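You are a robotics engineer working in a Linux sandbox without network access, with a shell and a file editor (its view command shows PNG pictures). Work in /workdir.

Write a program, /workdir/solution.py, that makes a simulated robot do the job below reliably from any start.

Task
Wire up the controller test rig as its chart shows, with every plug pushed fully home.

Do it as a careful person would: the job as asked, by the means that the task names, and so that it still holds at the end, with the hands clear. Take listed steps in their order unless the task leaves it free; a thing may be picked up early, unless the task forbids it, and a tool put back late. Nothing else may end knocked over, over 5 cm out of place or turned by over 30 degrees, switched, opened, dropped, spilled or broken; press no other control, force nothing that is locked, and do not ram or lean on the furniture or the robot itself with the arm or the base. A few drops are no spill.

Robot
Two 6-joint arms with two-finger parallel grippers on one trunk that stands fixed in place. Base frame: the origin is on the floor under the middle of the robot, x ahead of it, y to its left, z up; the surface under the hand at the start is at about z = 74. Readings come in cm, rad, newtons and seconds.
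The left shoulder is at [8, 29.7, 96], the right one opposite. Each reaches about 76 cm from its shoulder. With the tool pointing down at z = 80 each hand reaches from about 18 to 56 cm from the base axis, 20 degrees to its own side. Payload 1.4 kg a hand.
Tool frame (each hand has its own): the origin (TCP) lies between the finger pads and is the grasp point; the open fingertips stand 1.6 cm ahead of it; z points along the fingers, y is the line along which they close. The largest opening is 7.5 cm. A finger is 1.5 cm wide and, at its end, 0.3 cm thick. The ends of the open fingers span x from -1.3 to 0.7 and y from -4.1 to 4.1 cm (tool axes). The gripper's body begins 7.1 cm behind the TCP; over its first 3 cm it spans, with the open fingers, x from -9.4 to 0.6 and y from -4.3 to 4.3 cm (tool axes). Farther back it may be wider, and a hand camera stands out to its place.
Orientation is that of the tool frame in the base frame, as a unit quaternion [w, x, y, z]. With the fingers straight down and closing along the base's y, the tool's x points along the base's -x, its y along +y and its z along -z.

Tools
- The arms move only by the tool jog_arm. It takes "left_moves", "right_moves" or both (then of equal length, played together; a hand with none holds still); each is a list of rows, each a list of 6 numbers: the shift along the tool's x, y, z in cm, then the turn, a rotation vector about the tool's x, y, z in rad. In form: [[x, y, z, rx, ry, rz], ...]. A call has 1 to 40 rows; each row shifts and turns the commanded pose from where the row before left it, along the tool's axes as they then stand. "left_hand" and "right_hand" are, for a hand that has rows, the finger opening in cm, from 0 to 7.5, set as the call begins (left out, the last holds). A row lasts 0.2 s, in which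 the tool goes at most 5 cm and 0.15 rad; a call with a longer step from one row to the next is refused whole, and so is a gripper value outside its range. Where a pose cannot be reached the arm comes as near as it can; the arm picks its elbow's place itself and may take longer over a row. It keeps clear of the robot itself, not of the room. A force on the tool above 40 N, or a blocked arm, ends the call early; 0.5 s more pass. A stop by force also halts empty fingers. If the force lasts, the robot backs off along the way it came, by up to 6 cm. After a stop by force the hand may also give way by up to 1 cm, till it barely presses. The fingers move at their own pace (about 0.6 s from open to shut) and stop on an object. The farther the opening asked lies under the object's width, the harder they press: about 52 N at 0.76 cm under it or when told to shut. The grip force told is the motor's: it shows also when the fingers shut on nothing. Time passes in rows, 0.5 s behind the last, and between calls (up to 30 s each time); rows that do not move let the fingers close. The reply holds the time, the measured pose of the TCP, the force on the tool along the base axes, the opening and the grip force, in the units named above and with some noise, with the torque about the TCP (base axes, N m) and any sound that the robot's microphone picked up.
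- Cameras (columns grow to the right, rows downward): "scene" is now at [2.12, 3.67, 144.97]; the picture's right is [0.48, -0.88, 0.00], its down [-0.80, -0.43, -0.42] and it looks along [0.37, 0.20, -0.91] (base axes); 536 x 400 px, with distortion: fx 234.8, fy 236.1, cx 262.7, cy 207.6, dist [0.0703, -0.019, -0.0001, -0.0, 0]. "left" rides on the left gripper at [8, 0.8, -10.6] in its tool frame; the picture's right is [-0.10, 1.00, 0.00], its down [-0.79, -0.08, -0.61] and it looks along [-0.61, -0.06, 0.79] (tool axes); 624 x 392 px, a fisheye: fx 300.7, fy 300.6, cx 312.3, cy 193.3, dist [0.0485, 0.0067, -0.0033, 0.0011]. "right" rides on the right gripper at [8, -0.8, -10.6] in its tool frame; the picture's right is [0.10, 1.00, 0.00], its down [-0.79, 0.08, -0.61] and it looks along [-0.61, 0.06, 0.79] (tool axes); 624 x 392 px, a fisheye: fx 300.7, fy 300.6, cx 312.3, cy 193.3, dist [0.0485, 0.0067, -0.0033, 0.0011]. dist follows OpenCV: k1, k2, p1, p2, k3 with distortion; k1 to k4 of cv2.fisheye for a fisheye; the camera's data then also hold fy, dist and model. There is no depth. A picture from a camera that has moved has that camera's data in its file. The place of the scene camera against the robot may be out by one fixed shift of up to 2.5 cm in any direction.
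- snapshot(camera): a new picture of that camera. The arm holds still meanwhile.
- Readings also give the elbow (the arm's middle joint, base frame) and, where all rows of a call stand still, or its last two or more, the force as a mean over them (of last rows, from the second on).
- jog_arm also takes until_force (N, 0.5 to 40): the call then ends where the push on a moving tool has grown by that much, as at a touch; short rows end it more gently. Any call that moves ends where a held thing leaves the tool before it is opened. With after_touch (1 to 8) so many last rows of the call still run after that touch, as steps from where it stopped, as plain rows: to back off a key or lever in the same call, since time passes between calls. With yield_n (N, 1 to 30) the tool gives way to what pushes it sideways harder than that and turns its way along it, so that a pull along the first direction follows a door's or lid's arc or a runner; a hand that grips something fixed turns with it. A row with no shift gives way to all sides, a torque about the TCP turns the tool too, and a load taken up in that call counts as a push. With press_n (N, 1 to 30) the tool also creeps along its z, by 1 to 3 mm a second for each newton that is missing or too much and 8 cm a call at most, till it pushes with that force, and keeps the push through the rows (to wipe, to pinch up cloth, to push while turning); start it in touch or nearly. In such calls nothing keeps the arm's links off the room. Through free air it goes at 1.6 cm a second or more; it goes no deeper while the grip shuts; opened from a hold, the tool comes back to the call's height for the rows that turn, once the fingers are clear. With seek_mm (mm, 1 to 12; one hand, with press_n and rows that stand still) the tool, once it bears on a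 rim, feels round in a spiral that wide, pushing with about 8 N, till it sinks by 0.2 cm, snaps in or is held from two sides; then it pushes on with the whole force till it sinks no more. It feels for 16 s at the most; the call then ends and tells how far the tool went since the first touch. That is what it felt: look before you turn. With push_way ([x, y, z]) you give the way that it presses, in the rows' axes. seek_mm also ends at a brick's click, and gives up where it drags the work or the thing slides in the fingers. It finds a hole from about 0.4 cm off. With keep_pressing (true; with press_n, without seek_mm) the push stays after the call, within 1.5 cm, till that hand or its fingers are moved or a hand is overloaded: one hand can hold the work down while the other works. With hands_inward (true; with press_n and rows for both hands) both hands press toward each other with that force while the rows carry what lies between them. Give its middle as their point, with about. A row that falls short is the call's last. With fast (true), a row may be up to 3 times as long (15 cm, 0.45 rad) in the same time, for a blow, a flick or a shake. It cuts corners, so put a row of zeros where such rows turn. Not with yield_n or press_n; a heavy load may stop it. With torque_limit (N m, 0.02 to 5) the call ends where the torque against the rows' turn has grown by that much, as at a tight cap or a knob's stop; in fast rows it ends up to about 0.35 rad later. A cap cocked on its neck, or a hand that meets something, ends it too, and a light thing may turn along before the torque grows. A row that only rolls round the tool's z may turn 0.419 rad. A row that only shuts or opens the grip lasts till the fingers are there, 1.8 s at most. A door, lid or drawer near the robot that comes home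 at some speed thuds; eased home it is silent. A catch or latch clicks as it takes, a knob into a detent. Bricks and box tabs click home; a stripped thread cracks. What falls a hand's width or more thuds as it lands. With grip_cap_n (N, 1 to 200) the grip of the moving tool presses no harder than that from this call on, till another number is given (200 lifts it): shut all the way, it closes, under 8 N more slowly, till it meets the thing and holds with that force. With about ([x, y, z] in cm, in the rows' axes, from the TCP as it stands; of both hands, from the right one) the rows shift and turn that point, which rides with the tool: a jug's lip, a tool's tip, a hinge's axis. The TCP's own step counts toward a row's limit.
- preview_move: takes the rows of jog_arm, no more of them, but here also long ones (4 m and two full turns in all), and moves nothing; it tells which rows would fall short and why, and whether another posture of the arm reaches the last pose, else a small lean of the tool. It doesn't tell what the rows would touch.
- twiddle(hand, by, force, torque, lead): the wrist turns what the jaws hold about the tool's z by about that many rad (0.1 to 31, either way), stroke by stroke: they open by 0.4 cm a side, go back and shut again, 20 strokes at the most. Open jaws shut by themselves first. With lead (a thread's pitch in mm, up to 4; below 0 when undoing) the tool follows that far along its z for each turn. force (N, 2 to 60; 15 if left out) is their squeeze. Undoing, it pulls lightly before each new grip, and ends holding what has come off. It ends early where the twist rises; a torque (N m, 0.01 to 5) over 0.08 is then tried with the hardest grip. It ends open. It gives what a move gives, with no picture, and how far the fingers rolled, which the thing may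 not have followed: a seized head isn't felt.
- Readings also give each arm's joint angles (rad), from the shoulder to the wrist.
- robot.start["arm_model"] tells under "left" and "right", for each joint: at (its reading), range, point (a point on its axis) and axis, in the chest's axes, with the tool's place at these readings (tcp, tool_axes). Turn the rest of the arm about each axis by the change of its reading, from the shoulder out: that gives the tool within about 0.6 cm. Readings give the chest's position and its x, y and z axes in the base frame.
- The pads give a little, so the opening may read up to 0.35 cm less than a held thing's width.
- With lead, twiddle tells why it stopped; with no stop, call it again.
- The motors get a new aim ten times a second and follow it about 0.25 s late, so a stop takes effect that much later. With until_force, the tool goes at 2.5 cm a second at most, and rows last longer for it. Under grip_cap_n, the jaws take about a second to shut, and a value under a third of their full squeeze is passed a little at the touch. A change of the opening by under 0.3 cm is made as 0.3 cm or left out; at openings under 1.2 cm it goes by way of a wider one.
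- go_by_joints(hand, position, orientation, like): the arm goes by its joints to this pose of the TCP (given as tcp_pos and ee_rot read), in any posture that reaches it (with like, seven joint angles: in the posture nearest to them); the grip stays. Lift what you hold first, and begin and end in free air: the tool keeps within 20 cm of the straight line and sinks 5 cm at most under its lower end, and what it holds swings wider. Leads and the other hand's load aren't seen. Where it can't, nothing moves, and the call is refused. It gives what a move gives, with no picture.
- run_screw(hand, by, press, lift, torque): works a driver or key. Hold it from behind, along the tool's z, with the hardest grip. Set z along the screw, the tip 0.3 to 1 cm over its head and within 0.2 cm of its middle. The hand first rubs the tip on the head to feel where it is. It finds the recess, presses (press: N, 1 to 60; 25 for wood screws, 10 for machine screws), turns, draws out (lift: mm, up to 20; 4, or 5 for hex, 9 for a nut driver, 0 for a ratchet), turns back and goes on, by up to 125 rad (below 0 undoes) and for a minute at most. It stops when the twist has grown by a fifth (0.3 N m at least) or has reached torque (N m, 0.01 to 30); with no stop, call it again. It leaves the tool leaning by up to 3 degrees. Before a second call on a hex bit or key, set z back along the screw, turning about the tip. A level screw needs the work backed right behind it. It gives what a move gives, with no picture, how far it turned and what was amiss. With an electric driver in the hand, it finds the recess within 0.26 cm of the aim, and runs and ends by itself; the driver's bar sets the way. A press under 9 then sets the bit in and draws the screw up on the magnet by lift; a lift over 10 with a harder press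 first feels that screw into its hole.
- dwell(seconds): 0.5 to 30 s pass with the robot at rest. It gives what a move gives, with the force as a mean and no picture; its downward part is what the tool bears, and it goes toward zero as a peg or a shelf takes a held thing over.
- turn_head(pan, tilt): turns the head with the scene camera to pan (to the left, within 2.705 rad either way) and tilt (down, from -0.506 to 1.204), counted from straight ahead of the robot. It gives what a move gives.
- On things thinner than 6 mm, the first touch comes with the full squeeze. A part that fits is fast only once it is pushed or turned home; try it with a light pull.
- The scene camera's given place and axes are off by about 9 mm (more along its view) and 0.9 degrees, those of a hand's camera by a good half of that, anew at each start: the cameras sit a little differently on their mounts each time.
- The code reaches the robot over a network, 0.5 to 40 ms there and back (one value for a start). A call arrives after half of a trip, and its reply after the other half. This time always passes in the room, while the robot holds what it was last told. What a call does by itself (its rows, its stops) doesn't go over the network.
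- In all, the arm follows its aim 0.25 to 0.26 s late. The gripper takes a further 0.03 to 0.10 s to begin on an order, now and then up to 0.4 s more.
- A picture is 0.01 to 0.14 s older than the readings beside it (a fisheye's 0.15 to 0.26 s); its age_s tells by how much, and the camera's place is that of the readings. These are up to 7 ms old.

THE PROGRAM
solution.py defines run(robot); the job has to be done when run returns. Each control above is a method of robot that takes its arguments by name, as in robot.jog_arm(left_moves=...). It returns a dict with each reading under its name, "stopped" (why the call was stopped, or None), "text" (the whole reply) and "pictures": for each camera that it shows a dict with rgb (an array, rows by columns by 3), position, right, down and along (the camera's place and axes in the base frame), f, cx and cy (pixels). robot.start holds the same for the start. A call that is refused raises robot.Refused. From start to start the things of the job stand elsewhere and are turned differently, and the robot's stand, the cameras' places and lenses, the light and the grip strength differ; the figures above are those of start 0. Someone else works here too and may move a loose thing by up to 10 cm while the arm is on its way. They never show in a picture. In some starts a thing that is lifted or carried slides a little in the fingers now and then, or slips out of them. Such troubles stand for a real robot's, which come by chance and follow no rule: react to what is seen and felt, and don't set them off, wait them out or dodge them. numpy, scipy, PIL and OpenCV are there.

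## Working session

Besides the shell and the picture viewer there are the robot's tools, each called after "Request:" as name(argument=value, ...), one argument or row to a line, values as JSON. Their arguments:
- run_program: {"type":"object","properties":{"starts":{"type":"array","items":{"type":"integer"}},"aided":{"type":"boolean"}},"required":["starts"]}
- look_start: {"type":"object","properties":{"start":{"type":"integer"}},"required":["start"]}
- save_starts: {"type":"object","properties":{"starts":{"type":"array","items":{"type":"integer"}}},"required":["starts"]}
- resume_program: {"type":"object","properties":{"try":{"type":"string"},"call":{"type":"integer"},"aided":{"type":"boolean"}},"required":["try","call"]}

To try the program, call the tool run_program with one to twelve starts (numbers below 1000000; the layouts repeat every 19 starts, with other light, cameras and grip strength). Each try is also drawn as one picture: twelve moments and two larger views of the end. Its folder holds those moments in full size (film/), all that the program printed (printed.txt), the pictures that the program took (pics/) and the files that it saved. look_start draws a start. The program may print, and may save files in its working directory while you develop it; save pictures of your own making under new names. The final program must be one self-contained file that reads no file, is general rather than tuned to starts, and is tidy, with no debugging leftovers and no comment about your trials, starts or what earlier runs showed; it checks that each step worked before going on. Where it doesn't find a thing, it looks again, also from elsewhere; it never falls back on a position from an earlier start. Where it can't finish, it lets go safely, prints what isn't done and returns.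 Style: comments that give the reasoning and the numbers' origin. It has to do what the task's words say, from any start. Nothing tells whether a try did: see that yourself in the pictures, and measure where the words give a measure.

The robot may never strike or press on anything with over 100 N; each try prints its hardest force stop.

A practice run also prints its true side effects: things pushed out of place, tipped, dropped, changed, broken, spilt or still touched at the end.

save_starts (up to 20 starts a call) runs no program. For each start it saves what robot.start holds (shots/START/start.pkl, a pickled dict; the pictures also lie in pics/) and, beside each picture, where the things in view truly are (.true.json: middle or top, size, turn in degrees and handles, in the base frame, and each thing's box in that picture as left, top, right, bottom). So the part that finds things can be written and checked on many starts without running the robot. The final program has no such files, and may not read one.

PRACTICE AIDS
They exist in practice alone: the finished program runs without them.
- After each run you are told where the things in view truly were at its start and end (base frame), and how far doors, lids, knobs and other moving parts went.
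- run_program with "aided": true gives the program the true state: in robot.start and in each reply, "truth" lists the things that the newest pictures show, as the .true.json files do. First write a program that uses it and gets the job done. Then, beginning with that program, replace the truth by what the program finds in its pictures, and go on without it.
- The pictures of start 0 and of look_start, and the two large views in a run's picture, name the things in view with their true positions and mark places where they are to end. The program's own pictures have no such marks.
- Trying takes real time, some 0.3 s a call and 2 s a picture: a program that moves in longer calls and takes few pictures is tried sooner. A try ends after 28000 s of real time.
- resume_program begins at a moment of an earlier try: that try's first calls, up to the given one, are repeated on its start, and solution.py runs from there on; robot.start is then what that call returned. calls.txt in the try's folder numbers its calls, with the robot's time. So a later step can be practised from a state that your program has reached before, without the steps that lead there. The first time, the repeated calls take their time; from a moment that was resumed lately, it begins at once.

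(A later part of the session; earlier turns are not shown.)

```bash
cd /workdir; cat src/p5_job.py
```

```text
# ---------------------------------------------------------------- handling one plug

class Errand:
    """One arm takes one plug, and pushes it into a socket or lays it down elsewhere."""

    def __init__(self, arm, move, grip):
        self.arm, self.plug, self.grip, self.kind = arm, move.plug, grip, move.plug.kind
        self.parks, self.goal = move.parks, move.goal
        if grip.reverse:
            # The wrist can't swing a reversed plug all the way round in one go.
            self.goal = pose(move.goal[:3, 3] - [1.5, 0, 0], heading(np.copysign(1.6, yaw_of(move.plug.pose))))
        self.held = None            # the plug's pose in the tool frame
        self.picture = None         # the last picture of it there
        self.skew = 0.0             # the pitch (rad) at which it is offered to the socket

    def way_in(self):
        """Down to the plug. The hand comes in from the front, since the robot's stand overhangs the mat."""
        over = self.grip.tool(self.plug, 5.0)
        over[0, 3] = max(over[0, 3], min(over[0, 3] + 4, -11))
        high = nudged(over, [min(0, -7 - over[0, 3]), 0, 6, 0, 0, 0])
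        return high, over, self.grip.tool(self.plug, 1.7), self.grip.tool(self.plug)

    def confirm(self):
        """From above the plug: is it still where it was seen? Someone may have moved it."""
        picture = self.arm.look()
        if not self.plug.socket:
            where, share = fit_lying(picture, self.kind, self.plug.pose, (12, 8, 5, 3, 2, 1.5))
            log(self.arm, 'confirm', picture.marks, round(share, 2), D(difference(where, self.plug.pose)))  #DBG
            if share > .5 and np.linalg.norm(where[:3, 3] - self.plug.pose[:3, 3]) > (.3 if picture.marks >= 5 else 1):
                self.plug.pose = where
        self.refit(picture)

    def refit(self, picture):
        if self.plug.socket:
            where, share = fit_plugged(picture, self.kind, self.plug.socket)
        else:
            # Most plugs lie flat; one that rests on a cord is raised and tilted.
            for slack in ((.7, .3, .01, .03, .3), (.7, .6, .3, .2, .3)):
                where, share = fit_near(picture, self.kind, self.plug.pose, slack,
                                        self.arm.reading("finger_gap"), (12, 8, 5, 3, 2, 1.5))
                if share > .5:
                    break
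        log(self.arm, 'refit', picture.marks, round(share, 2), D(difference(where, self.plug.pose)))  #DBG
        if share > .4 and abs(where[2, 3] - self.plug.pose[2, 3]) < .8:
            self.plug.pose = where
        elif not self.veiled(picture, self.plug.pose):
            raise Trouble("the plug is no longer where it was seen")

    def off_aim(self, above):
        """How far the fingers are from their place: along the plug, across it and upward."""
        corners = [place(tool, CORNER) for tool in (self.arm.tool(), self.grip.tool(self.plug, above))]
        return (corners[0] - corners[1]) @ heading(yaw_of(self.plug.pose))

    def take(self):
        arm, width = self.arm, self.grip.width
        arm.move(*self.way_in()[:2], opening=self.grip.opening())
        self.confirm()
        play = (self.grip.opening() - width) / 2
        for above in (1.7, .8):
            for _ in range(4):
                arm.move(self.grip.tool(self.plug, above), pace=2.0, about=CORNER)
                self.refit(arm.look())
                along, across, _ = self.off_aim(above)
                log(arm, 'hover', above, self.off_aim(above))  #DBG
                if abs(across) < .35 * play and abs(along) < .15 * (1 + above):
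                    break
        self.touch_down()
        gap = arm.grip(0)
        log(arm, 'gap', gap, width)  #DBG
        # The pads give by about 0.1 cm; a cord caught beside the plug would add 0.4.
        if not -.3 < gap - width < .12:
            raise Trouble("the fingers did not shut on the plug alone")
        # The jaws have centred the plug and lined it up; its place along them has stayed.
        picture = arm.look()
        held = inverse(picture.tool) @ self.plug.pose
        middle = place(held, [-self.grip.back, 0, 0]) * [1, 0, 1]
        along, across = held[:3, 0] * [1, 0, 1], np.array([0, np.sign(held[1, 1]), 0])
        along /= np.linalg.norm(along)
        self.held = pose(middle + self.grip.back * along, np.c_[along, across, np.cross(along, across)])
        self.watch(picture)
        log(arm, 'held', place(inverse(self.held), CORNER))  #DBG

    def touch_down(self):
        """The plugs are 1 cm high, so the fingertips have to come within 2 mm of the mat."""
        arm = self.arm
        for _ in range(3):
            drop = np.clip(self.off_aim(0)[2] - .08, 0, 1.3)
            arm.send([nudged(arm.command, [0, 0, -drop, 0, 0, 0])], pace=.3)
            self.refit(arm.look())
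            log(arm, 'down', self.off_aim(0), arm.reading('ft_force'))  #DBG
            # On the way down the joints' friction reads as up to 7 N. More is the mat, which
            # gives 5 N for each mm, and fingers that press on it would jam as they shut.
            pressing = arm.reading("ft_force")[2]
            if pressing > 9:
                arm.send([nudged(arm.command, [0, 0, (pressing - 3) / 50, 0, 0, 0])])
            if pressing > 9 or self.off_aim(0)[2] < .18:
                break

    def check_hold(self):
        if self.arm.reading("finger_gap") < max(.1, self.grip.width - .45):
            self.held = None
            raise Trouble("the plug slipped out of the fingers")

    def watch(self, picture=None):
        """See how the plug sits in the fingers now; returns its pose in the rig frame."""
        kind = self.kind
        self.check_hold()
        picture = self.picture = picture or self.arm.look()
        u, v = picture.pixels((picture.tool @ self.held)[:3, 3]).astype(int)
        # Against the blue supply, a blue plug has no outline.
        if kind.colour == "blue" and fill_hulls(picture, [SUPPLY])[v - 10:v + 10, u - 15:u + 15].any():
            return picture.tool @ self.held

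        def fit(held, reaches):
            # The jaws fix it sideways, but it can slide and pivot between them.
            return fit_near(picture, kind, picture.tool @ held, (.04, .2, .005, .1, .01), kind.width + .1, reaches)

        where, share = fit(self.held, (5, 3, 2, 1.5))
        if share < .6:
            guesses = [nudged(pose(axes=turn([0, pitch, 0])) @ self.held, [shift, 0, 0, 0, 0, 0])
                       for pitch in (-.25, 0, .25) for shift in (-.5, 0, .5)]
            moved, better = max((fit(guess, (8, 5, 3, 2, 1.5)) for guess in guesses), key=lambda fit: fit[1])
            if better > max(.7, share + .15):
                where, share = moved, better
        if share < .4 and self.veiled(picture, picture.tool @ self.held):
            return picture.tool @ self.held
        if share < .3:
            raise Trouble("the plug can't be made out in the fingers")
        self.held = inverse(picture.tool) @ where
        log(self.arm, 'watch', picture.marks, round(share, 2), 'sh', where[:3, 3], 'rot', D(difference(where, pose()))[3:], 'c', place(inverse(self.held), CORNER))  #DBG
        return where

    def veiled(self, picture, where):
        """Whether another lead's cord lies on the plug, or hangs between it and the camera."""
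        kind = self.kind
        x, y, z = np.meshgrid(np.linspace(-kind.length, kind.tip, 12), np.linspace(-.4, .4, 8) * kind.width,
                              kind.height / 2 + np.array([.15, .4]))
        points = place(where, np.stack([x, y, z], -1).reshape(8, -1, 3))
        shown = {colour: picture.sample(picture.leads[colour], points) > .6 for colour in COLOURS}
        # The supply's own front is blue.
        shown["blue"] &= picture.sample(fill_hulls(picture, [SUPPLY]), points) == 0
        log(self.arm, 'snag', max(shown[colour].mean() for colour in COLOURS if colour != kind.colour))  #DBG
        return any(shown[colour].mean() > .12 for colour in COLOURS if colour != kind.colour)

    def holding(self, where):
        """The tool's pose that puts the plug at this pose, but for its skew about the tip."""
        tip = pose([self.kind.tip, 0, 0])
        return where @ tip @ pose(axes=turn([0, self.skew, 0])) @ inverse(self.held @ tip)

    def lift(self, height):
        """Raise the plug to a height, and forward from under the stand's edge."""
        start = self.arm.tool()
        rise = height - (start @ self.held)[2, 3]
        drawn = nudged(start, np.r_[-self.grip.shed * self.plug.pose[:2, 0], .2, 0, 0, 0])
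        if self.grip.shed and self.arm.reaches(drawn):
            self.arm.move(nudged(start, [0, 0, .3, 0, 0, 0]), drawn, pace=1.0, rest=0)
            start = drawn
        ahead = np.clip(-11 - start[0, 3], 0, 4)
        self.arm.move(nudged(start, [0, 0, 1.5, 0, 0, 0]), nudged(start, [ahead, 0, rise, 0, 0, 0]), pace=1.5)
        self.watch()

    def before(self, socket, gap, height=0.0):
        """The tool's pose that holds the plug's tip this far before a socket."""
        return self.holding(pose([-gap - self.kind.tip, SOCKETS[socket][0], height]))

    def tip(self):
        return place(self.held, [self.kind.tip, 0, 0])

    def tip_offset(self, where, socket):
        return place(where, [self.kind.tip, 0, 0]) - [0, SOCKETS[socket][0], 0]

    def insert(self, socket, height):
        """Carry the plug to its socket at this height and push it home."""
        arm = self.arm
        if not self.plug.socket:
            self.lift(height)
            self.check_grip(socket)
            arm.move(self.before(socket, 2.5, height), pace=2.5)
            self.watch()
        # The tip's height is seen least well, so the later tries aim higher and lower.
        for rise in (0, 0, .12, -.12):
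            self.check_grip(socket)
            arm.move(self.before(socket, 1.3, rise), pace=1.0, about=self.tip())
            where = self.watch()
            # The fingers would pinch such a cord against the device.
            if self.veiled(self.picture, where):
                raise Trouble("another cord has caught on the plug")
            for _ in range(3):
                arm.move(self.before(socket, .5, rise), pace=1.0, about=self.tip())
                if np.linalg.norm(self.tip_offset(self.watch(), socket)[1:] - [0, rise]) < .12:
                    break
            if self.push(socket, rise):
                return
        raise Trouble(f"the plug did not go home in {socket}")

    def check_grip(self, socket):
        """A plug can pivot in the fingers. The hand follows as far as it has room; the socket sets the rest straight."""
        for skew in np.radians([0, -2, -4, 4, -6, -8, 8]):
            self.skew = skew
            seated = self.before(socket, -self.kind.tip)
            # Leant by over 50 degrees, the hand would put its camera on the mat.
            if hand_fits(seated, self.kind.width) and -seated[2, 2] > np.cos(np.radians(50)):
                return
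        raise Trouble("with this grip the hand would meet the rig")

    def push(self, socket, rise):
        """Push with a growing force till the plug snaps home; returns whether it did."""
        arm, y = self.arm, SOCKETS[socket][0]
        before = len(arm.sounds)
        arm.send(arm.settling(self.before(socket, .2, rise), self.tip()) + [arm.aim(self.before(socket, -.2, rise))])
        where = self.watch()
        trim = np.array([0, 0, rise])
        for force, sway in PUSHES:
            offset = self.tip_offset(where, socket) - [0, 0, rise]
            if force < 4 and offset[0] > .35:
                continue
            # The rim may have turned the plug in the fingers.
            self.check_grip(socket)
            # On the device's face the tip sticks till the soft wrist is bent well toward the mouth.
            trim = np.array([0, 0, rise]) - (offset[0] < .3) * np.clip(1.5 * offset * [0, 1, 1], -.4, .4)
            shoulder = [where[0, 3] + .1, y, 0] + trim
            circle = [[0, 1.5 * sway * np.sin(a), sway * np.cos(a)] for a in np.arange(8) * np.pi / 4]
            # Beyond 22 N the wrist would count as blocked; a push that dips a little eases it.
            load = np.array([force, 0, -1.4 * max(0, force - 22)])
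            stopped = arm.send([arm.loaded(self.holding(pose(shoulder + step)), load, self.held[:3, 3])
                                for step in np.array(circle + [[0, 0, 0]])], pace=.6)
            where = self.watch()
            heard = arm.sounds[before:]
            log(arm, 'push', force, heard, self.tip_offset(where, socket), 'trim', trim, arm.reading('ft_force'), stopped)  #DBG
            # On the face, a tip seems up to 0.2 cm deep. In the mouth it is deeper by 19 N, and centred.
            depth, *aside = self.tip_offset(where, socket)
            on_face = force >= 19 and depth < .3 or force >= 12 and depth < .2 and np.hypot(*aside) > .09
            # A tip that is stopped before the face sticks out farther from the fingers than was thought.
            if force == 3 and depth < -.12:
                sight = where[:3, 3] - self.picture.pose[:3, 3]
                where = nudged(where, np.r_[-depth * sight / sight[0], 0, 0, 0])
                self.held = inverse(self.picture.tool) @ where
                log(arm, 'SHORT', depth)  #DBG
                break
            if "snap" in heard or stopped or on_face:
                break
        # A little of the push stays, so that easing off doesn't pull the plug out again.
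        rest = self.holding(pose([where[0, 3], y, 0] + trim))
        arm.send([arm.loaded(rest, np.array([1.5, 0, 0]), self.held[:3, 3])], pace=1.5)
        heard = arm.sounds[before:]
        log(arm, 'RESULT', socket, heard, force, where[:3, 3] - [0, y, 0], arm.reading('ft_force'))  #DBG
        return heard.rfind("snap") > heard.rfind("pop")

    def pull(self):
        """Draw the plug out of its socket with a growing force."""
        arm, socket = self.arm, self.plug.socket
        for force in (4, 8, 12, 16, 20, 24):
            goal = self.before(socket, .4 - self.kind.tip)
            arm.send([arm.loaded(goal, np.array([-force, 0, 0]), self.held[:3, 3])], pace=.6)
            depth = self.tip_offset(self.watch(), socket)[0]
            log(arm, 'pull', force, depth, arm.sounds, arm.reading('ft_force'))  #DBG
            if depth < self.kind.tip - .6:
                return arm.move(self.before(socket, 1.5), pace=1.0)
        raise Trouble(f"the plug did not come out of {socket}")

    def lay(self, where, height):
        """Carry the plug at this height to over where, and set it down with the hand leant as it took it."""
        arm = self.arm
        tool = pose(axes=hand_axes(self.grip.lean, yaw_of(where) + np.pi * self.grip.reverse))
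        lowest = min(place(tool @ self.held, self.kind.parts[0])[:, 2].min(),
                     place(tool, [CORNER, CORNER * [-1, 1, 1]])[:, 2].min())
        tool[:3, 3] = np.r_[where[:2, 3] - (tool @ self.held)[:2, 3], MAT - lowest]
        arm.move(nudged(tool, [0, 0, max(.6, height - MAT - self.kind.height / 2), 0, 0, 0]), pace=2.5)
< truncated lines 271-313 >
...kind, place, grip) of each try that failed
        self.laid_aside = []        # the socket of each plug that was laid elsewhere
        self.pictures = []

    def read_wiring(self):
        """See the sockets' labels from close by and then the chart, from more places if need be.

        With the hand nearly level and its fingers shut, the camera sees the chart whole under their tips.
        """
        for x, y, z, lean in ((-7, 3, 24, 73), (-3, 0, 22, 70), (-9, 7, 22, 70), (-6, -2, 20, 66)):
            for arm in self.arms:
                close, level = pose([-3, y, 7], hand_axes(35)), pose([x, y, z], hand_axes(lean))
                if self.wiring is None and arm.allows(close) and arm.allows(level):
                    self.make_way(arm)
                    with contextlib.suppress(Trouble):
                        arm.move(pose([-7, y, 14], hand_axes(35)), close, opening=7.5)
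                        front = arm.look()
                        arm.move(pose([-7, y, 14], hand_axes(40)), level, opening=0)
                        self.wiring = read_chart(arm.look(), front) if front.marks >= 5 else None

    def open_sockets(self, name):
        return sorted((s for s in self.wiring if self.wiring[s] == name and s not in self.home),
                      key=lambda s: SOCKETS[s][0])

    def look_round(self, view):
        x, y, lean = view
        # The arm that worked last goes first, to make way.
        for arm in sorted(self.arms, key=lambda arm: arm.tool()[2, 3]):
            with contextlib.suppress(Trouble):
                arm.move(arm.perch(x, y * arm.sign, lean), opening=LOOKING)
        return [picture for picture in (arm.look() for arm in self.arms) if picture.marks >= 5]

    def check_sockets(self, pictures):
        """Renew which plugs are home; returns those that hang in their socket only part way."""
        loose = []
        for socket, name in self.wiring.items():
            fits = [(*fit_plugged(p, KINDS[name], socket), p) for p in pictures]
            where, share, _ = max(fits, key=lambda fit: fit[1] - .01 * abs(fit[2].pose[1, 3] - fit[0][1, 3]))
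            log(self.arms[0], 'check', socket, round(share, 2), where[:3, 3] - [0, SOCKETS[socket][0], 0])  #DBG
            # A plug that has not snapped in stands 0.3 cm or more proud.
            if share > .55 and where[0, 3] > -.2:
                self.home.add(socket)
            elif share > .55:
                self.home.discard(socket)
                loose.append(Plug(name, where, pictures, socket))
            elif share < .3:
                self.home.discard(socket)
        return loose

    def survey(self, thorough):
        """The plugs that are not home yet, looked for from more places until none is missing.

        A thorough survey goes on at least to the view that shows the sockets.
        """
        found, loose = [], []
        self.pictures = []
        for view in VIEWS:
            pictures = self.look_round(view)
            self.pictures += pictures
            if view is VIEWS[1] and pictures:
                loose = self.check_sockets(pictures)
            for picture in pictures:
                for colour in COLOURS:
                    found += [(share - .006 * abs(where[1, 3] - picture.pose[1, 3]), Plug(name, where, pictures))
                              for share, name, where in find_plugs(picture, colour) if where[0, 3] < -.5]
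            plugs = list(loose)
            for _, plug in sorted(found, key=lambda fit: -fit[0]):
                wanted = len(self.open_sockets(plug.name)) - sum(other.name == plug.name for other in plugs)
                if wanted > 0 and all(axis_gap(plug.pose, other.pose) > .8 for other in plugs):
                    plugs.append(plug)
            if len(plugs) + len(self.home) == len(self.wiring) and (view is not VIEWS[0] or plugs and not thorough):
                break
        log(self.arms[0], 'SURVEY', VIEWS.index(view), [p.marks for p in self.pictures], ' '.join('%s(%.1f,%.1f,%+.0f)' % (p.name, *p.pose[:2, 3], np.degrees(yaw_of(p.pose))) for p in plugs))  #DBG
        return plugs

    def leads(self, plugs):
        """Give each plug its socket, and model the leads. Two like ends are not crossed."""
        for name in KINDS:
            alike = sorted((p for p in plugs if p.name == name and not p.socket), key=lambda p: p.pose[1, 3])
            free = [s for s in self.open_sockets(name) if s not in (p.socket for p in plugs)]
            if len(alike) < len(free):
                free.sort(key=lambda s: min([abs(SOCKETS[s][0] - p.pose[1, 3]) for p in alike], default=0))
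            for plug, socket in zip(alike, free):
                plug.goal = socket
        leads = []
        for colour in COLOURS:
            sockets = [s for s in SOCKETS if s in self.wiring and KINDS[self.wiring[s]].colour == colour]
            ends = [next((plug for plug in plugs if plug.goal == s), None) for s in sockets]
            leads.append(Lead(chain_between(*(plug.pose if plug else seat(s) for plug, s in zip(ends, sockets))), ends))
        return tuple(leads)

    def grips(self, plug):
        """The ways to take a plug, as (cost, grip, whether it can go into its socket so)."""
        kind, cords = plug.kind, cords_near(plug)
        grips = [Grip(kind, lean, back) for lean in (40, 36, 32) for back in (1.9, 2.2, 1.6)]
        if not plug.socket:
            grips += [Grip(kind, lean, back) for lean in (22, 8, -15) for back in (1.9, 1.3, 2.6, .7)]
            grips += [Grip(kind, lean, .9, reverse=True) for lean in (22, 8, -15)]
            grips += [Grip(kind, lean, 1.9, tilt) for lean in (40, 22, 8) for tilt in (7, 14) if plug.pose[1, 3] > 22]
        for grip in grips:
            grip.measure(plug, cords)
            tool = grip.tool(plug)
            turned = abs(np.arctan2(-tool[0, 1], tool[1, 1]))
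            if not hand_fits(tool, grip.opening()) or turned > (1.1 if grip.lean > 30 else 1.9):
                continue
            cost = min(15, 12 * np.exp(.8 - 4 * grip.room)) + .6 * abs(grip.back - 1.9) + 4 * grip.straddles
            cost += (grip.tilt / 8) ** 2
            cost += sum(1 + 4 * (abs(grip.back - other.back) < .4 and abs(grip.lean - other.lean) < 10)
                        for name, spot, other in self.setbacks
                        if name == plug.name and np.linalg.norm(spot - plug.pose[:3, 3]) < 2)
            yield cost + abs(grip.lean - 22) / 25 + grip.reverse, grip, False
            # The grip may land 0.25 cm nearer to the shoulder than planned; twice that margin is better.
            fits, easily = (hand_fits(grip.carried(plug, seat(plug.goal) @ pose([margin, 0, 0])), kind.width + 1.2)
                            for margin in (.25, .5))
            if grip.lean > 30 and fits:
                cost += (40 - grip.lean) / 10 + 10 * grip.straddles + 2 * (grip.shed > 0) + .5 * (not easily)
                yield cost, grip, True

    def choose(self, plugs):
        """The best next errand and its move.

        A plug goes into its socket. If that is risky, one may be laid elsewhere first;
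        and if that is risky too, a plug whose cord hangs over a waiting one may come out again.
        """
        grips = functools.cache(lambda plug: list(self.grips(plug)))

        def offers(move, leads, risk):
            risk += move.among(leads)[0] + move.sequel(leads)
            # A cord that runs between the fingers goes along, and kinks from about 3 cm on.
            drag = 2 * max(0, abs(move.goal[1, 3] - move.plug.pose[1, 3]) - 3)
            return [(risk + cost + drag * grip.straddles, move, grip)
                    for cost, grip, fits in grips(move.plug) if fits != move.parks]

        def asides(plug, leads, risk):
            risk += 3 * self.laid_aside.count(plug.goal)
            return [offer for cost, move in self.parkings(plug, leads) for offer in offers(move, leads, risk + cost)]

        leads = self.leads(plugs)
        options = [offer for lead in leads for move in lead.insertions for offer in offers(move, leads, 0)]
        log(self.arms[0], 'order', ' '.join('%s:%.1f+%.1f+%.1f%s' % (m.plug.goal, *m.among(leads), m.sequel(leads), ''.join(c[0] for c in m.plug.lies_on)) for lead in leads for m in lead.insertions))  #DBG
        choice = self.first_in_reach(options, 4)
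        if choice is None:
            options += [offer for plug in plugs if not plug.socket for offer in asides(plug, leads, 4)]
            choice = self.first_in_reach(options, 12)
        if choice is None:
            for socket in self.home:
                cord = Plug(self.wiring[socket], seat(socket), plugs[0].pictures, socket) if plugs else None
                if any(abs(plug.at(1.5)[1] - SOCKETS[socket][0]) < 6 for plug in plugs):
                    options += asides(cord, self.leads(plugs + [cord]), 10)
            choice = self.first_in_reach(options, np.inf)
        draw_top(self, plugs, leads, choice)  #DBG
        return choice

    def first_in_reach(self, options, limit):
        """The cheapest of these (cost, move, grip) that an arm can do, if it costs less than limit."""
        trials = []
        for cost, move, grip in (option for option in options if option[0] < limit):
            for arm in self.arms:
                # Across the robot's middle an arm stretches, and its wrist runs out of travel.
                across = arm.sign * (arm.frame[1, 3] - (move.plug.pose[1, 3] + move.goal[1, 3]) / 2)
                trials.append((cost + .3 * max(0, across), Errand(arm, move, grip), move))
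        for cost, errand, move in sorted(trials, key=lambda trial: trial[0]):
            arm, way = errand.arm, errand.way_in()
            if all(map(arm.allows, (*way, errand.grip.carried(errand.plug, errand.goal)))):
                self.make_way(arm)
                if arm.reaches(*way):
                    log(arm, 'CHOSEN', move.plug.name, move.plug.goal, 'cost %.1f room %.2f %s shed %.1f' % (cost, errand.grip.room, errand.grip.straddles, errand.grip.shed), errand.grip.lean, errand.grip.back, errand.grip.tilt, errand.grip.reverse, np.r_[move.goal[:2, 3], np.degrees(yaw_of(move.goal))] if move.parks else '')  #DBG
                    return errand, move
        return None

    def parkings(self, plug, leads):
        """The best few ways to lay a plug elsewhere, clear of all cords now and later: (cost, move)."""
        lead = next(lead for lead in leads if plug in lead.ends)
        span = 12 if plug.socket else 6
        taken = np.zeros(TOP_X.shape, bool)
        for picture in self.pictures[:2]:
            near = abs(TOP_Y - picture.pose[1, 3]) < 20
            for colour in set(COLOURS) - {plug.kind.colour}:
                taken |= near & (picture.sample(picture.leads[colour], ABOVE) > .5)
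        free = cv2.distanceTransform((~taken).astype(np.uint8), cv2.DIST_L2, 3) / TOP_RES
        lane, here = SOCKETS[plug.goal][0], flat(plug.pose[:3, 3])
        later = [other.line for other in self.leads([])]
        ranked = []
        for y in np.arange(max(-30, min(lane, here.imag) - span), min(27, max(lane, here.imag) + span), .8):
            for x in (-5, -8, -11):
                move = Move(lead, lead.ends.index(plug), complex(x, y))
                line = move.sweep[-1]
                clear = free[(-line[:5].real * TOP_RES).astype(int), ((40 - line[:5].imag) * TOP_RES).astype(int)].min()
                cost = 4 * max(0, plug.kind.width / 2 + 1.6 - clear) + .05 * (abs(y - lane) + abs(line[0] - here))
                cords = [covered(plug.kind, line, cord) for other, cord in zip(leads, later) if other is not lead]
                ranked.append((cost + move.among(leads)[0] + .6 * sum(cords), cost, move))
        return [entry[1:] for entry in sorted(ranked, key=lambda entry: entry[0])[:8]]

    def make_way(self, arm):
        """Send the other arm to its own side."""
        other = self.arms[self.arms[0] is arm]
        goal = other.perch(-14, 26 if other.side == "left" else -40, 8)
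        if np.linalg.norm(difference(goal, other.tool())[:3]) > 3:
            other.send([other.aim(goal)], rest=0)

    def carry_height(self, start, end):
        """As low as may be, so that a plug that slips has little way to fall; but over plugged cords."""
        low, high = min(start, end) - 2, max(start, end) + 2
        return 1.7 if any(low < SOCKETS[socket][0] < high for socket in self.home) else 0.0

    def do(self, errand, move):
        """Carry out an errand; returns whether all went as planned."""
        arm, plug = errand.arm, errand.plug
        setback = (plug.name, plug.pose[:3, 3], errand.grip)
        height = self.carry_height(plug.pose[1, 3], move.goal[1, 3])
        arm.sounds = ""
        try:
            errand.take()
            if move.parks:
                self.laid_aside.append(plug.goal)
                if plug.socket:
                    self.home.discard(plug.socket)
                    errand.pull()
                errand.lift(height)
                errand.lay(errand.goal, height)
            else:
                errand.insert(plug.goal, height)
                self.home.add(plug.goal)
        except Trouble as trouble:
            print(f"{plug.kind.colour} lead: {trouble}")
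            log(arm, 'TROUBLE', trouble)  #DBG
            self.setbacks.append(setback)
            if errand.held is not None:
                where = arm.tool() @ errand.held
                with contextlib.suppress(Trouble):
                    errand.lay(pose([min(where[0, 3], -6), where[1, 3], 0], heading(yaw_of(where))), where[2, 3])
        errand.let_go()
        # A plug that is pulled out of its socket pops.
        return "pop" not in arm.sounds and not any(entry is setback for entry in self.setbacks)

    def run(self):
        for arm in self.arms:
            # Leant forward, a hand's camera sees the whole bench past its fingers.
            arm.send([pose([32, 28 * arm.sign, 97], hand_axes(20))], rest=0)
        for arm in self.arms:
            places = [([34, y, 93], 35) for y in ((22, 30, 12) if arm.side == "left" else (-6, 2, -16))]
            if not arm.find_rig(places):
                print("Not done: the test rig was not found.")
                return
            self.make_way(self.arms[self.arms[0] is arm])
        self.read_wiring()
        if self.wiring is None:
            print("Not done: the chart could not be read.")
            return
        thorough = False
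        for _ in range(30):
            choice = self.choose(self.survey(thorough))
            if len(self.home) == len(self.wiring) or (thorough and choice is None):
                break
            thorough = choice is None or not self.do(*choice)
        missing = [socket for socket in self.wiring if socket not in self.home]
        print("Not done: no plug is home in " + ", ".join(missing) if missing else "All plugs are home.")


def run(robot):
    Job(robot).run()
```

```bash
cd /workdir; sed -n 268,316p src/p5_job.py; echo ------; cat src/p3_arm.py
```

```text
                     place(tool, [CORNER, CORNER * [-1, 1, 1]])[:, 2].min())
        tool[:3, 3] = np.r_[where[:2, 3] - (tool @ self.held)[:2, 3], MAT - lowest]
        arm.move(nudged(tool, [0, 0, max(.6, height - MAT - self.kind.height / 2), 0, 0, 0]), pace=2.5)
        arm.look()
        arm.move(nudged(tool, [0, 0, .8, 0, 0, 0]), pace=1.5)
        drop = arm.look().tool[2, 3] - tool[2, 3] - .15
        self.check_hold()
        arm.send([nudged(arm.command, [0, 0, -drop, 0, 0, 0])], pace=.3)

    def let_go(self):
        """Open, and rise clear of the plug and the devices."""
        arm = self.arm
        opening = max(arm.reading("finger_gap"), self.grip.width)
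        if arm.reading("grip_force") > 5:
            opening = arm.grip(min(7.5, opening + 1.2))
        self.held = None
        here = arm.tool()
        if here[2, 3] < 6:
            raised = nudged(here, [-.2, 0, 1.6, 0, 0, 0])
            arm.send([arm.aim(raised)], pace=.8, rest=0)
            # A stiff cord can turn a plug that is let go, and wedge it between the fingers.
            arm.grip(max([opening] + [wide for wide in (4, 5) if hand_fits(raised, wide)]))
            x, z = here[[0, 2], 3]
            ahead = np.clip(-11 - x, -.3, 4)
            arm.send([arm.aim(nudged(here, step)) for step in
                      ([ahead, 0, max(2, 3 - z), 0, 0, 0], [np.clip(x + ahead, -11, -7) - x, 0, 9 - z, 0, 0, 0])],
                     pace=2.0, rest=0)


# Force (N) and the radius (cm) of a small circling that helps the tip into the mouth.
PUSHES = [(2.5, .25), (3, .4), (7, .2), (12, .15), (16, .15), (19, .2), (22, .2), (25, .25), (28, .25)]


# ---------------------------------------------------------------- the job

# Where the hands look from: x, y (to each hand's side) and lean. The second view shows the sockets.
VIEWS = [(-16.5, 16, 3), (-9, 14, 3), (-17, 23, -10), (-12, 12, -12)]


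class Job:
    def __init__(self, robot):
        self.robot = robot
        self.arms = [Arm(robot, "left"), Arm(robot, "right")]
        self.wiring = None          # the kind of plug for each socket that the chart names
        self.home = set()
        self.setbacks = []          # (kind, place, grip) of each try that failed
        self.laid_aside = []        # the socket of each plug that was laid elsewhere
        self.pictures = []

------


# ---------------------------------------------------------------- the arms

STILL = np.zeros(6)
WALL = 35.3         # the wall beside the dock (rig frame), less 0.4 cm of air


class Chain:
    """An arm's six joints, from the model that the robot gives."""

    JOINTS = [0, 1, 3, 4, 5, 6]     # the third entry is no joint on this arm

    def __init__(self, start, side):
        model = start["arm_model"][side]
        self.at, self.point, self.axis, self.range = (
            np.array(model[key])[self.JOINTS] for key in ("at", "point", "axis", "range"))
        self.chest = pose(start["chest position"], np.array(start["chest axes"]).T)
        self.tool = pose(model["tcp"], Rotation.from_matrix(np.array(model["tool_axes"]).T).as_matrix())

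    def joints(self, angles):
        """The tool's pose, a point on each joint's axis and these axes, in the base frame."""
        link, points, axes = self.chest, [], []
        for spin, point, axis in zip(turn(self.axis * (angles - self.at)[:, None]), self.point, self.axis):
            points.append(place(link, point))
            axes.append(link[:3, :3] @ axis)
            link = link @ pose(point - spin @ point, spin)
        return link @ self.tool, np.array(points), np.array(axes)

    def forward(self, angles):
        """The tool's pose, and its step for a turn of each joint."""
        tool, points, axes = self.joints(angles)
        return tool, np.hstack([np.cross(axes, tool[:3, 3] - points), axes]).T

    def solve(self, goal, angles):
        for _ in range(15):
            tool, slopes = self.forward(angles)
            step = np.linalg.lstsq(slopes, difference(goal, tool), 1e-4)[0]
            angles = angles + np.clip(step, -.4, .4)
            if abs(step).max() < 1e-3:
                break
        return angles

    def allows(self, goal, angles):
        """Whether these angles put the tool at the goal, and are 0.06 rad within their ranges."""
        return (abs(difference(goal, self.forward(angles)[0])).max() < .01
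                and np.all(abs(angles - self.range.mean(1)) < np.ptp(self.range, axis=1) / 2 - .06))

    def wrist(self, angles):
        """The middles of the wrist's two motors, which stand out beside the hand when it is turned."""
        _, points, axes = self.joints(angles)
        return np.array([points[3], points[4] + 4 * axes[4] * np.sign(axes[4] @ (points[4] - points[5]))])


class Trouble(Exception):
    """A step did not work; the job looks at the bench again and goes on from what it sees."""


class Arm:
    """One arm. Its goals are true poses of the tool in the rig frame.

    The motors' readings are out by millimetres and degrees, mostly by a fixed offset
    in each joint. Every picture that shows the rig refines these offsets; what they
    leave unexplained, about 1.5 mm, is taken from the last picture. The tool also
    comes to rest beside its command; that lag is learnt and added to each goal.
    """

    # N cm/rad, from the lag of each joint against its torque. The wrist is 25 times softer.
    STIFFNESS = np.array([400, 400, 400, 15, 15, 15]) * 100.0
    SCATTER = np.diag(np.repeat([.2, .007], 3) ** 2)    # of a located pose about the offsets' one

    def __init__(self, robot, side):
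        self.robot, self.side = robot, side
        self.sign = 1 if side == "left" else -1
        self.reply = robot.start
        self.chain = Chain(robot.start, side)
        self.command = self.read()
        self.first_picture = Picture(robot.start["pictures"][side])
        self.mount = self.given_mount = inverse(self.read()) @ self.first_picture.read
        self.frame = pose()         # base frame to rig frame
        self.offsets = np.zeros(12)     # of the six joints, then of the frame
        self.doubt = np.diag(np.repeat([.02, .08, 2, .01], 3) ** 2)
        self.residue = self.lag = STILL
        self.sounds = ""
        self.mat = (110, 110, 110)

    def reading(self, name):
        return np.array(self.reply[f"{self.side}_{name}"])

    def read(self):
        w, x, y, z = self.reading("ee_rot")
        return pose(self.reading("tcp_pos"), Rotation.from_quat([x, y, z, w]).as_matrix())

    def angles(self):
        return self.reading("joint angles")[Chain.JOINTS]

    def slopes(self, read):
        """The step from a read pose to the true one for each of the offsets."""
        return np.hstack([self.chain.forward(self.chain.solve(read, self.angles()))[1], np.eye(6)])

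    def error(self, read):
        return self.slopes(read) @ self.offsets + self.residue

    def learn(self, picture):
        """Take in a located picture, as a Kalman filter does."""
        read = picture.read @ inverse(self.given_mount)
        seen, slopes = difference(picture.pose @ inverse(self.mount), self.frame @ read), self.slopes(read)
        if picture.marks >= 8:
            gain = self.doubt @ slopes.T @ inverse(slopes @ self.doubt @ slopes.T + self.SCATTER)
            self.offsets = self.offsets + gain @ (seen - slopes @ self.offsets)
            self.doubt = self.doubt - gain @ slopes @ self.doubt
        self.residue = seen - slopes @ self.offsets

    def tool(self):
        return nudged(self.frame @ self.read(), self.error(self.read()))

    def aim(self, goal):
        """The command (base frame) that brings the tool to a goal."""
        read = true = inverse(self.frame) @ goal
        for _ in range(3):
            read = nudged(true, -self.error(read))
        return nudged(read, self.lag)

    def loaded(self, goal, force, point):
        """The command that holds the tool at a goal while it exerts a force at a point (tool frame).

        A command that merely lies ahead of the tool would bend the soft wrist and
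        turn the push downward, so each joint is led by its own share of the load.
        """
        angles = self.chain.solve(self.aim(goal), self.angles())
        torques = self.chain.forward(angles)[1].T @ np.r_[force, np.cross(goal[:3, :3] @ point, force)]
        return self.chain.forward(angles + torques / self.STIFFNESS)[0]

    def rows(self, commands, pace):
        """Rows that lead from the present command through the given ones, pace cm at most each."""
        rows = []
        for start, end in zip([self.command] + commands, commands):
            step = difference(end, start)
            count = int(max(np.linalg.norm(step[:3]) / pace, np.linalg.norm(step[3:]) / .14)) + 1
            for k in range(count):
                axes = nudged(start, step * k / count)[:3, :3]
                rows.append(np.r_[step[:3] @ axes, step[3:] @ axes] / count)
        return rows

    def jog(self, rows, opening=None, **options):
        """Run rows and keep track of the commanded pose; returns why they were stopped."""
        if len(rows) > 40:
            return self.jog(rows[:40], opening, **options) or self.jog(rows[40:], **options)
        options[self.side + "_moves"] = [row.tolist() for row in rows]
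        if opening is not None:
            options[self.side + "_hand"] = float(opening)
        self.reply = self.robot.jog_arm(**options)
        self.sounds += str(self.reply.get("heard", ""))
        command = functools.reduce(np.matmul, [pose(row[:3], turn(row[3:])) for row in rows], self.command)
        stopped = self.reply["stopped"] or ("out of reach" if "out of reach" in self.reply["text"] else None)
        # A call that ends early makes the measured pose the commanded one.
        self.command = self.read() if stopped else command
        log(self, 'jog', len(rows), opening, stopped)  #DBG
        return stopped

    def send(self, commands, pace=4.0, rest=2, **options):
        """Go through commands; the rows of rest let the arm stop before a picture is taken."""
        return self.jog(self.rows(commands, pace) + [STILL] * rest, **options)

    def settling(self, goal, point):
        """Commands that rock the tool less and less about a point of it (tool frame), and end at the goal.

        This works every joint loose from its friction, so the tool comes to rest within
        0.6 mm of its aim; without it, small corrections do nothing and then overshoot.
        """
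        command = self.aim(goal)
        centre = place(command, point)
        spins = [turn([0, angle, angle]) for angle in np.repeat([.04, -.028, .018, -.01, .004], 2)]
        return [pose(centre - spin @ centre, spin) @ command for spin in spins] + [command]

    def move(self, *goals, about=None, **options):
        """Go through goals in free air; with about, settle that point exactly on the last."""
        commands = [self.aim(goal) for goal in goals] + ([] if about is None else self.settling(goals[-1], about))
        stopped = self.send(commands, **options)
        miss = difference(self.command, self.read())
        if stopped or np.linalg.norm(miss[:3]) > 2.5:
            log(self, 'MISS', D(miss), D(self.lag), self.tool()[:3, 3], self.angles())  #DBG
            self.command = self.read()
            raise Trouble(f"the {self.side} arm did not get where it was sent")
        # Friction makes each single lag a millimetre or two unsure, so it is averaged.
        self.lag = self.lag + .6 * (miss - self.lag)

    def allows(self, goal):
        """Whether the joints reach this pose, with the wrist's motors (3 cm in radius) off the wall."""
        command = self.aim(goal)
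        angles = self.chain.solve(command, self.angles())
        wrist = place(goal @ inverse(command), self.chain.wrist(angles))
        return self.chain.allows(command, angles) and wrist[:, 1].max() + 3 < WALL

    def perch(self, x, y, lean):
        """A pose high over the mat. The wrist's pitch runs out up there, so it may lie lower and nearer."""
        goals = [pose([x - .3 * k, y + self.sign * k, 20 - .45 * k], hand_axes(lean + .5 * k)) for k in range(16)]
        return next(filter(self.allows, goals), goals[-1])

    def grip(self, opening):
        self.jog([STILL] * 3, opening)
        return float(self.reading("finger_gap"))

    def reaches(self, *goals):
        """Whether the arm can go through these goals without meeting its limits or the robot."""
        rows = self.rows([self.aim(goal) for goal in goals], 8.0)
        if len(rows) > 40:
            return False
        reply = self.robot.preview_move(**{self.side + "_moves": [row.tolist() for row in rows]})
        log(self, 'preview', reply["text"][:200])  #DBG
        return "fall short" not in reply["text"]

    def snapshot(self):
        reply = self.robot.snapshot(camera=self.side)
        self.sounds += str(reply.get("heard", ""))
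        return Picture(reply["pictures"][self.side], self.mat)

    def look(self):
        """A picture, placed in the rig frame by the landmarks if enough of them show."""
        picture = self.snapshot()
        read = picture.read @ inverse(self.given_mount)
        guess = nudged(self.frame @ read, self.error(read)) @ self.mount
        picture.pose = guess.copy()
        slopes = self.slopes(read)
        slack = np.sqrt(np.diag(slopes @ self.doubt @ slopes.T + 3 * self.SCATTER)).reshape(2, 3).max(1)
        picture.marks = locate(picture, slack)
        # Three or four landmarks may be mistaken ones; they count if they bear the guess out.
        surprise = abs(difference(picture.pose, guess)) / np.repeat(slack, 3)
        log(self, 'look', picture.marks, D(difference(picture.pose @ inverse(self.mount), guess @ inverse(self.mount))), slack * [10, 57])  #DBG
        if picture.marks >= 5 or (picture.marks >= 3 and surprise.max() < 2.5):
            self.learn(picture)
        else:
            picture.pose = guess
        picture.tool = picture.pose @ inverse(self.mount)
        return picture

    def find_rig(self, places):
        """Look for the rig from these places (base frame), then learn how the camera sits."""
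        pictures = [self.first_picture]
        for position, lean in places:
            self.send([pose(position, hand_axes(lean))], rest=3, opening=7.5)
            pictures.append(self.snapshot())
            pictures[-1].marks = search_front(pictures[-1])
            if pictures[-1].marks >= 10:
                break
        else:
            return False
        picture = pictures[-1]
        self.frame = pose(picture.pose[:3, 3] - picture.read[:3, 3])
        # Over the light mat the dark fingers show best.
        for x, lean in ((-17, 3), (-14, -8)):
            self.move(self.perch(x, 16 * self.sign, lean))
            pictures.append(self.snapshot())
        above = self.tool() @ self.mount
        seen = picture.holds(picture.pixels(ABOVE, above))
        self.mat = np.median(pictures[-1].sample(pictures[-1].rgb, ABOVE, above)[seen], axis=0) + 1
        mount, share = find_mount(pictures, self.mount, float(self.reading("finger_gap")))
        log(self, 'mount', share, D(difference(mount, self.mount)), self.frame[:3, 3], self.mat)  #DBG
        if share < .5:
            return False
        self.mount = mount
        self.learn(picture)
        return True
```

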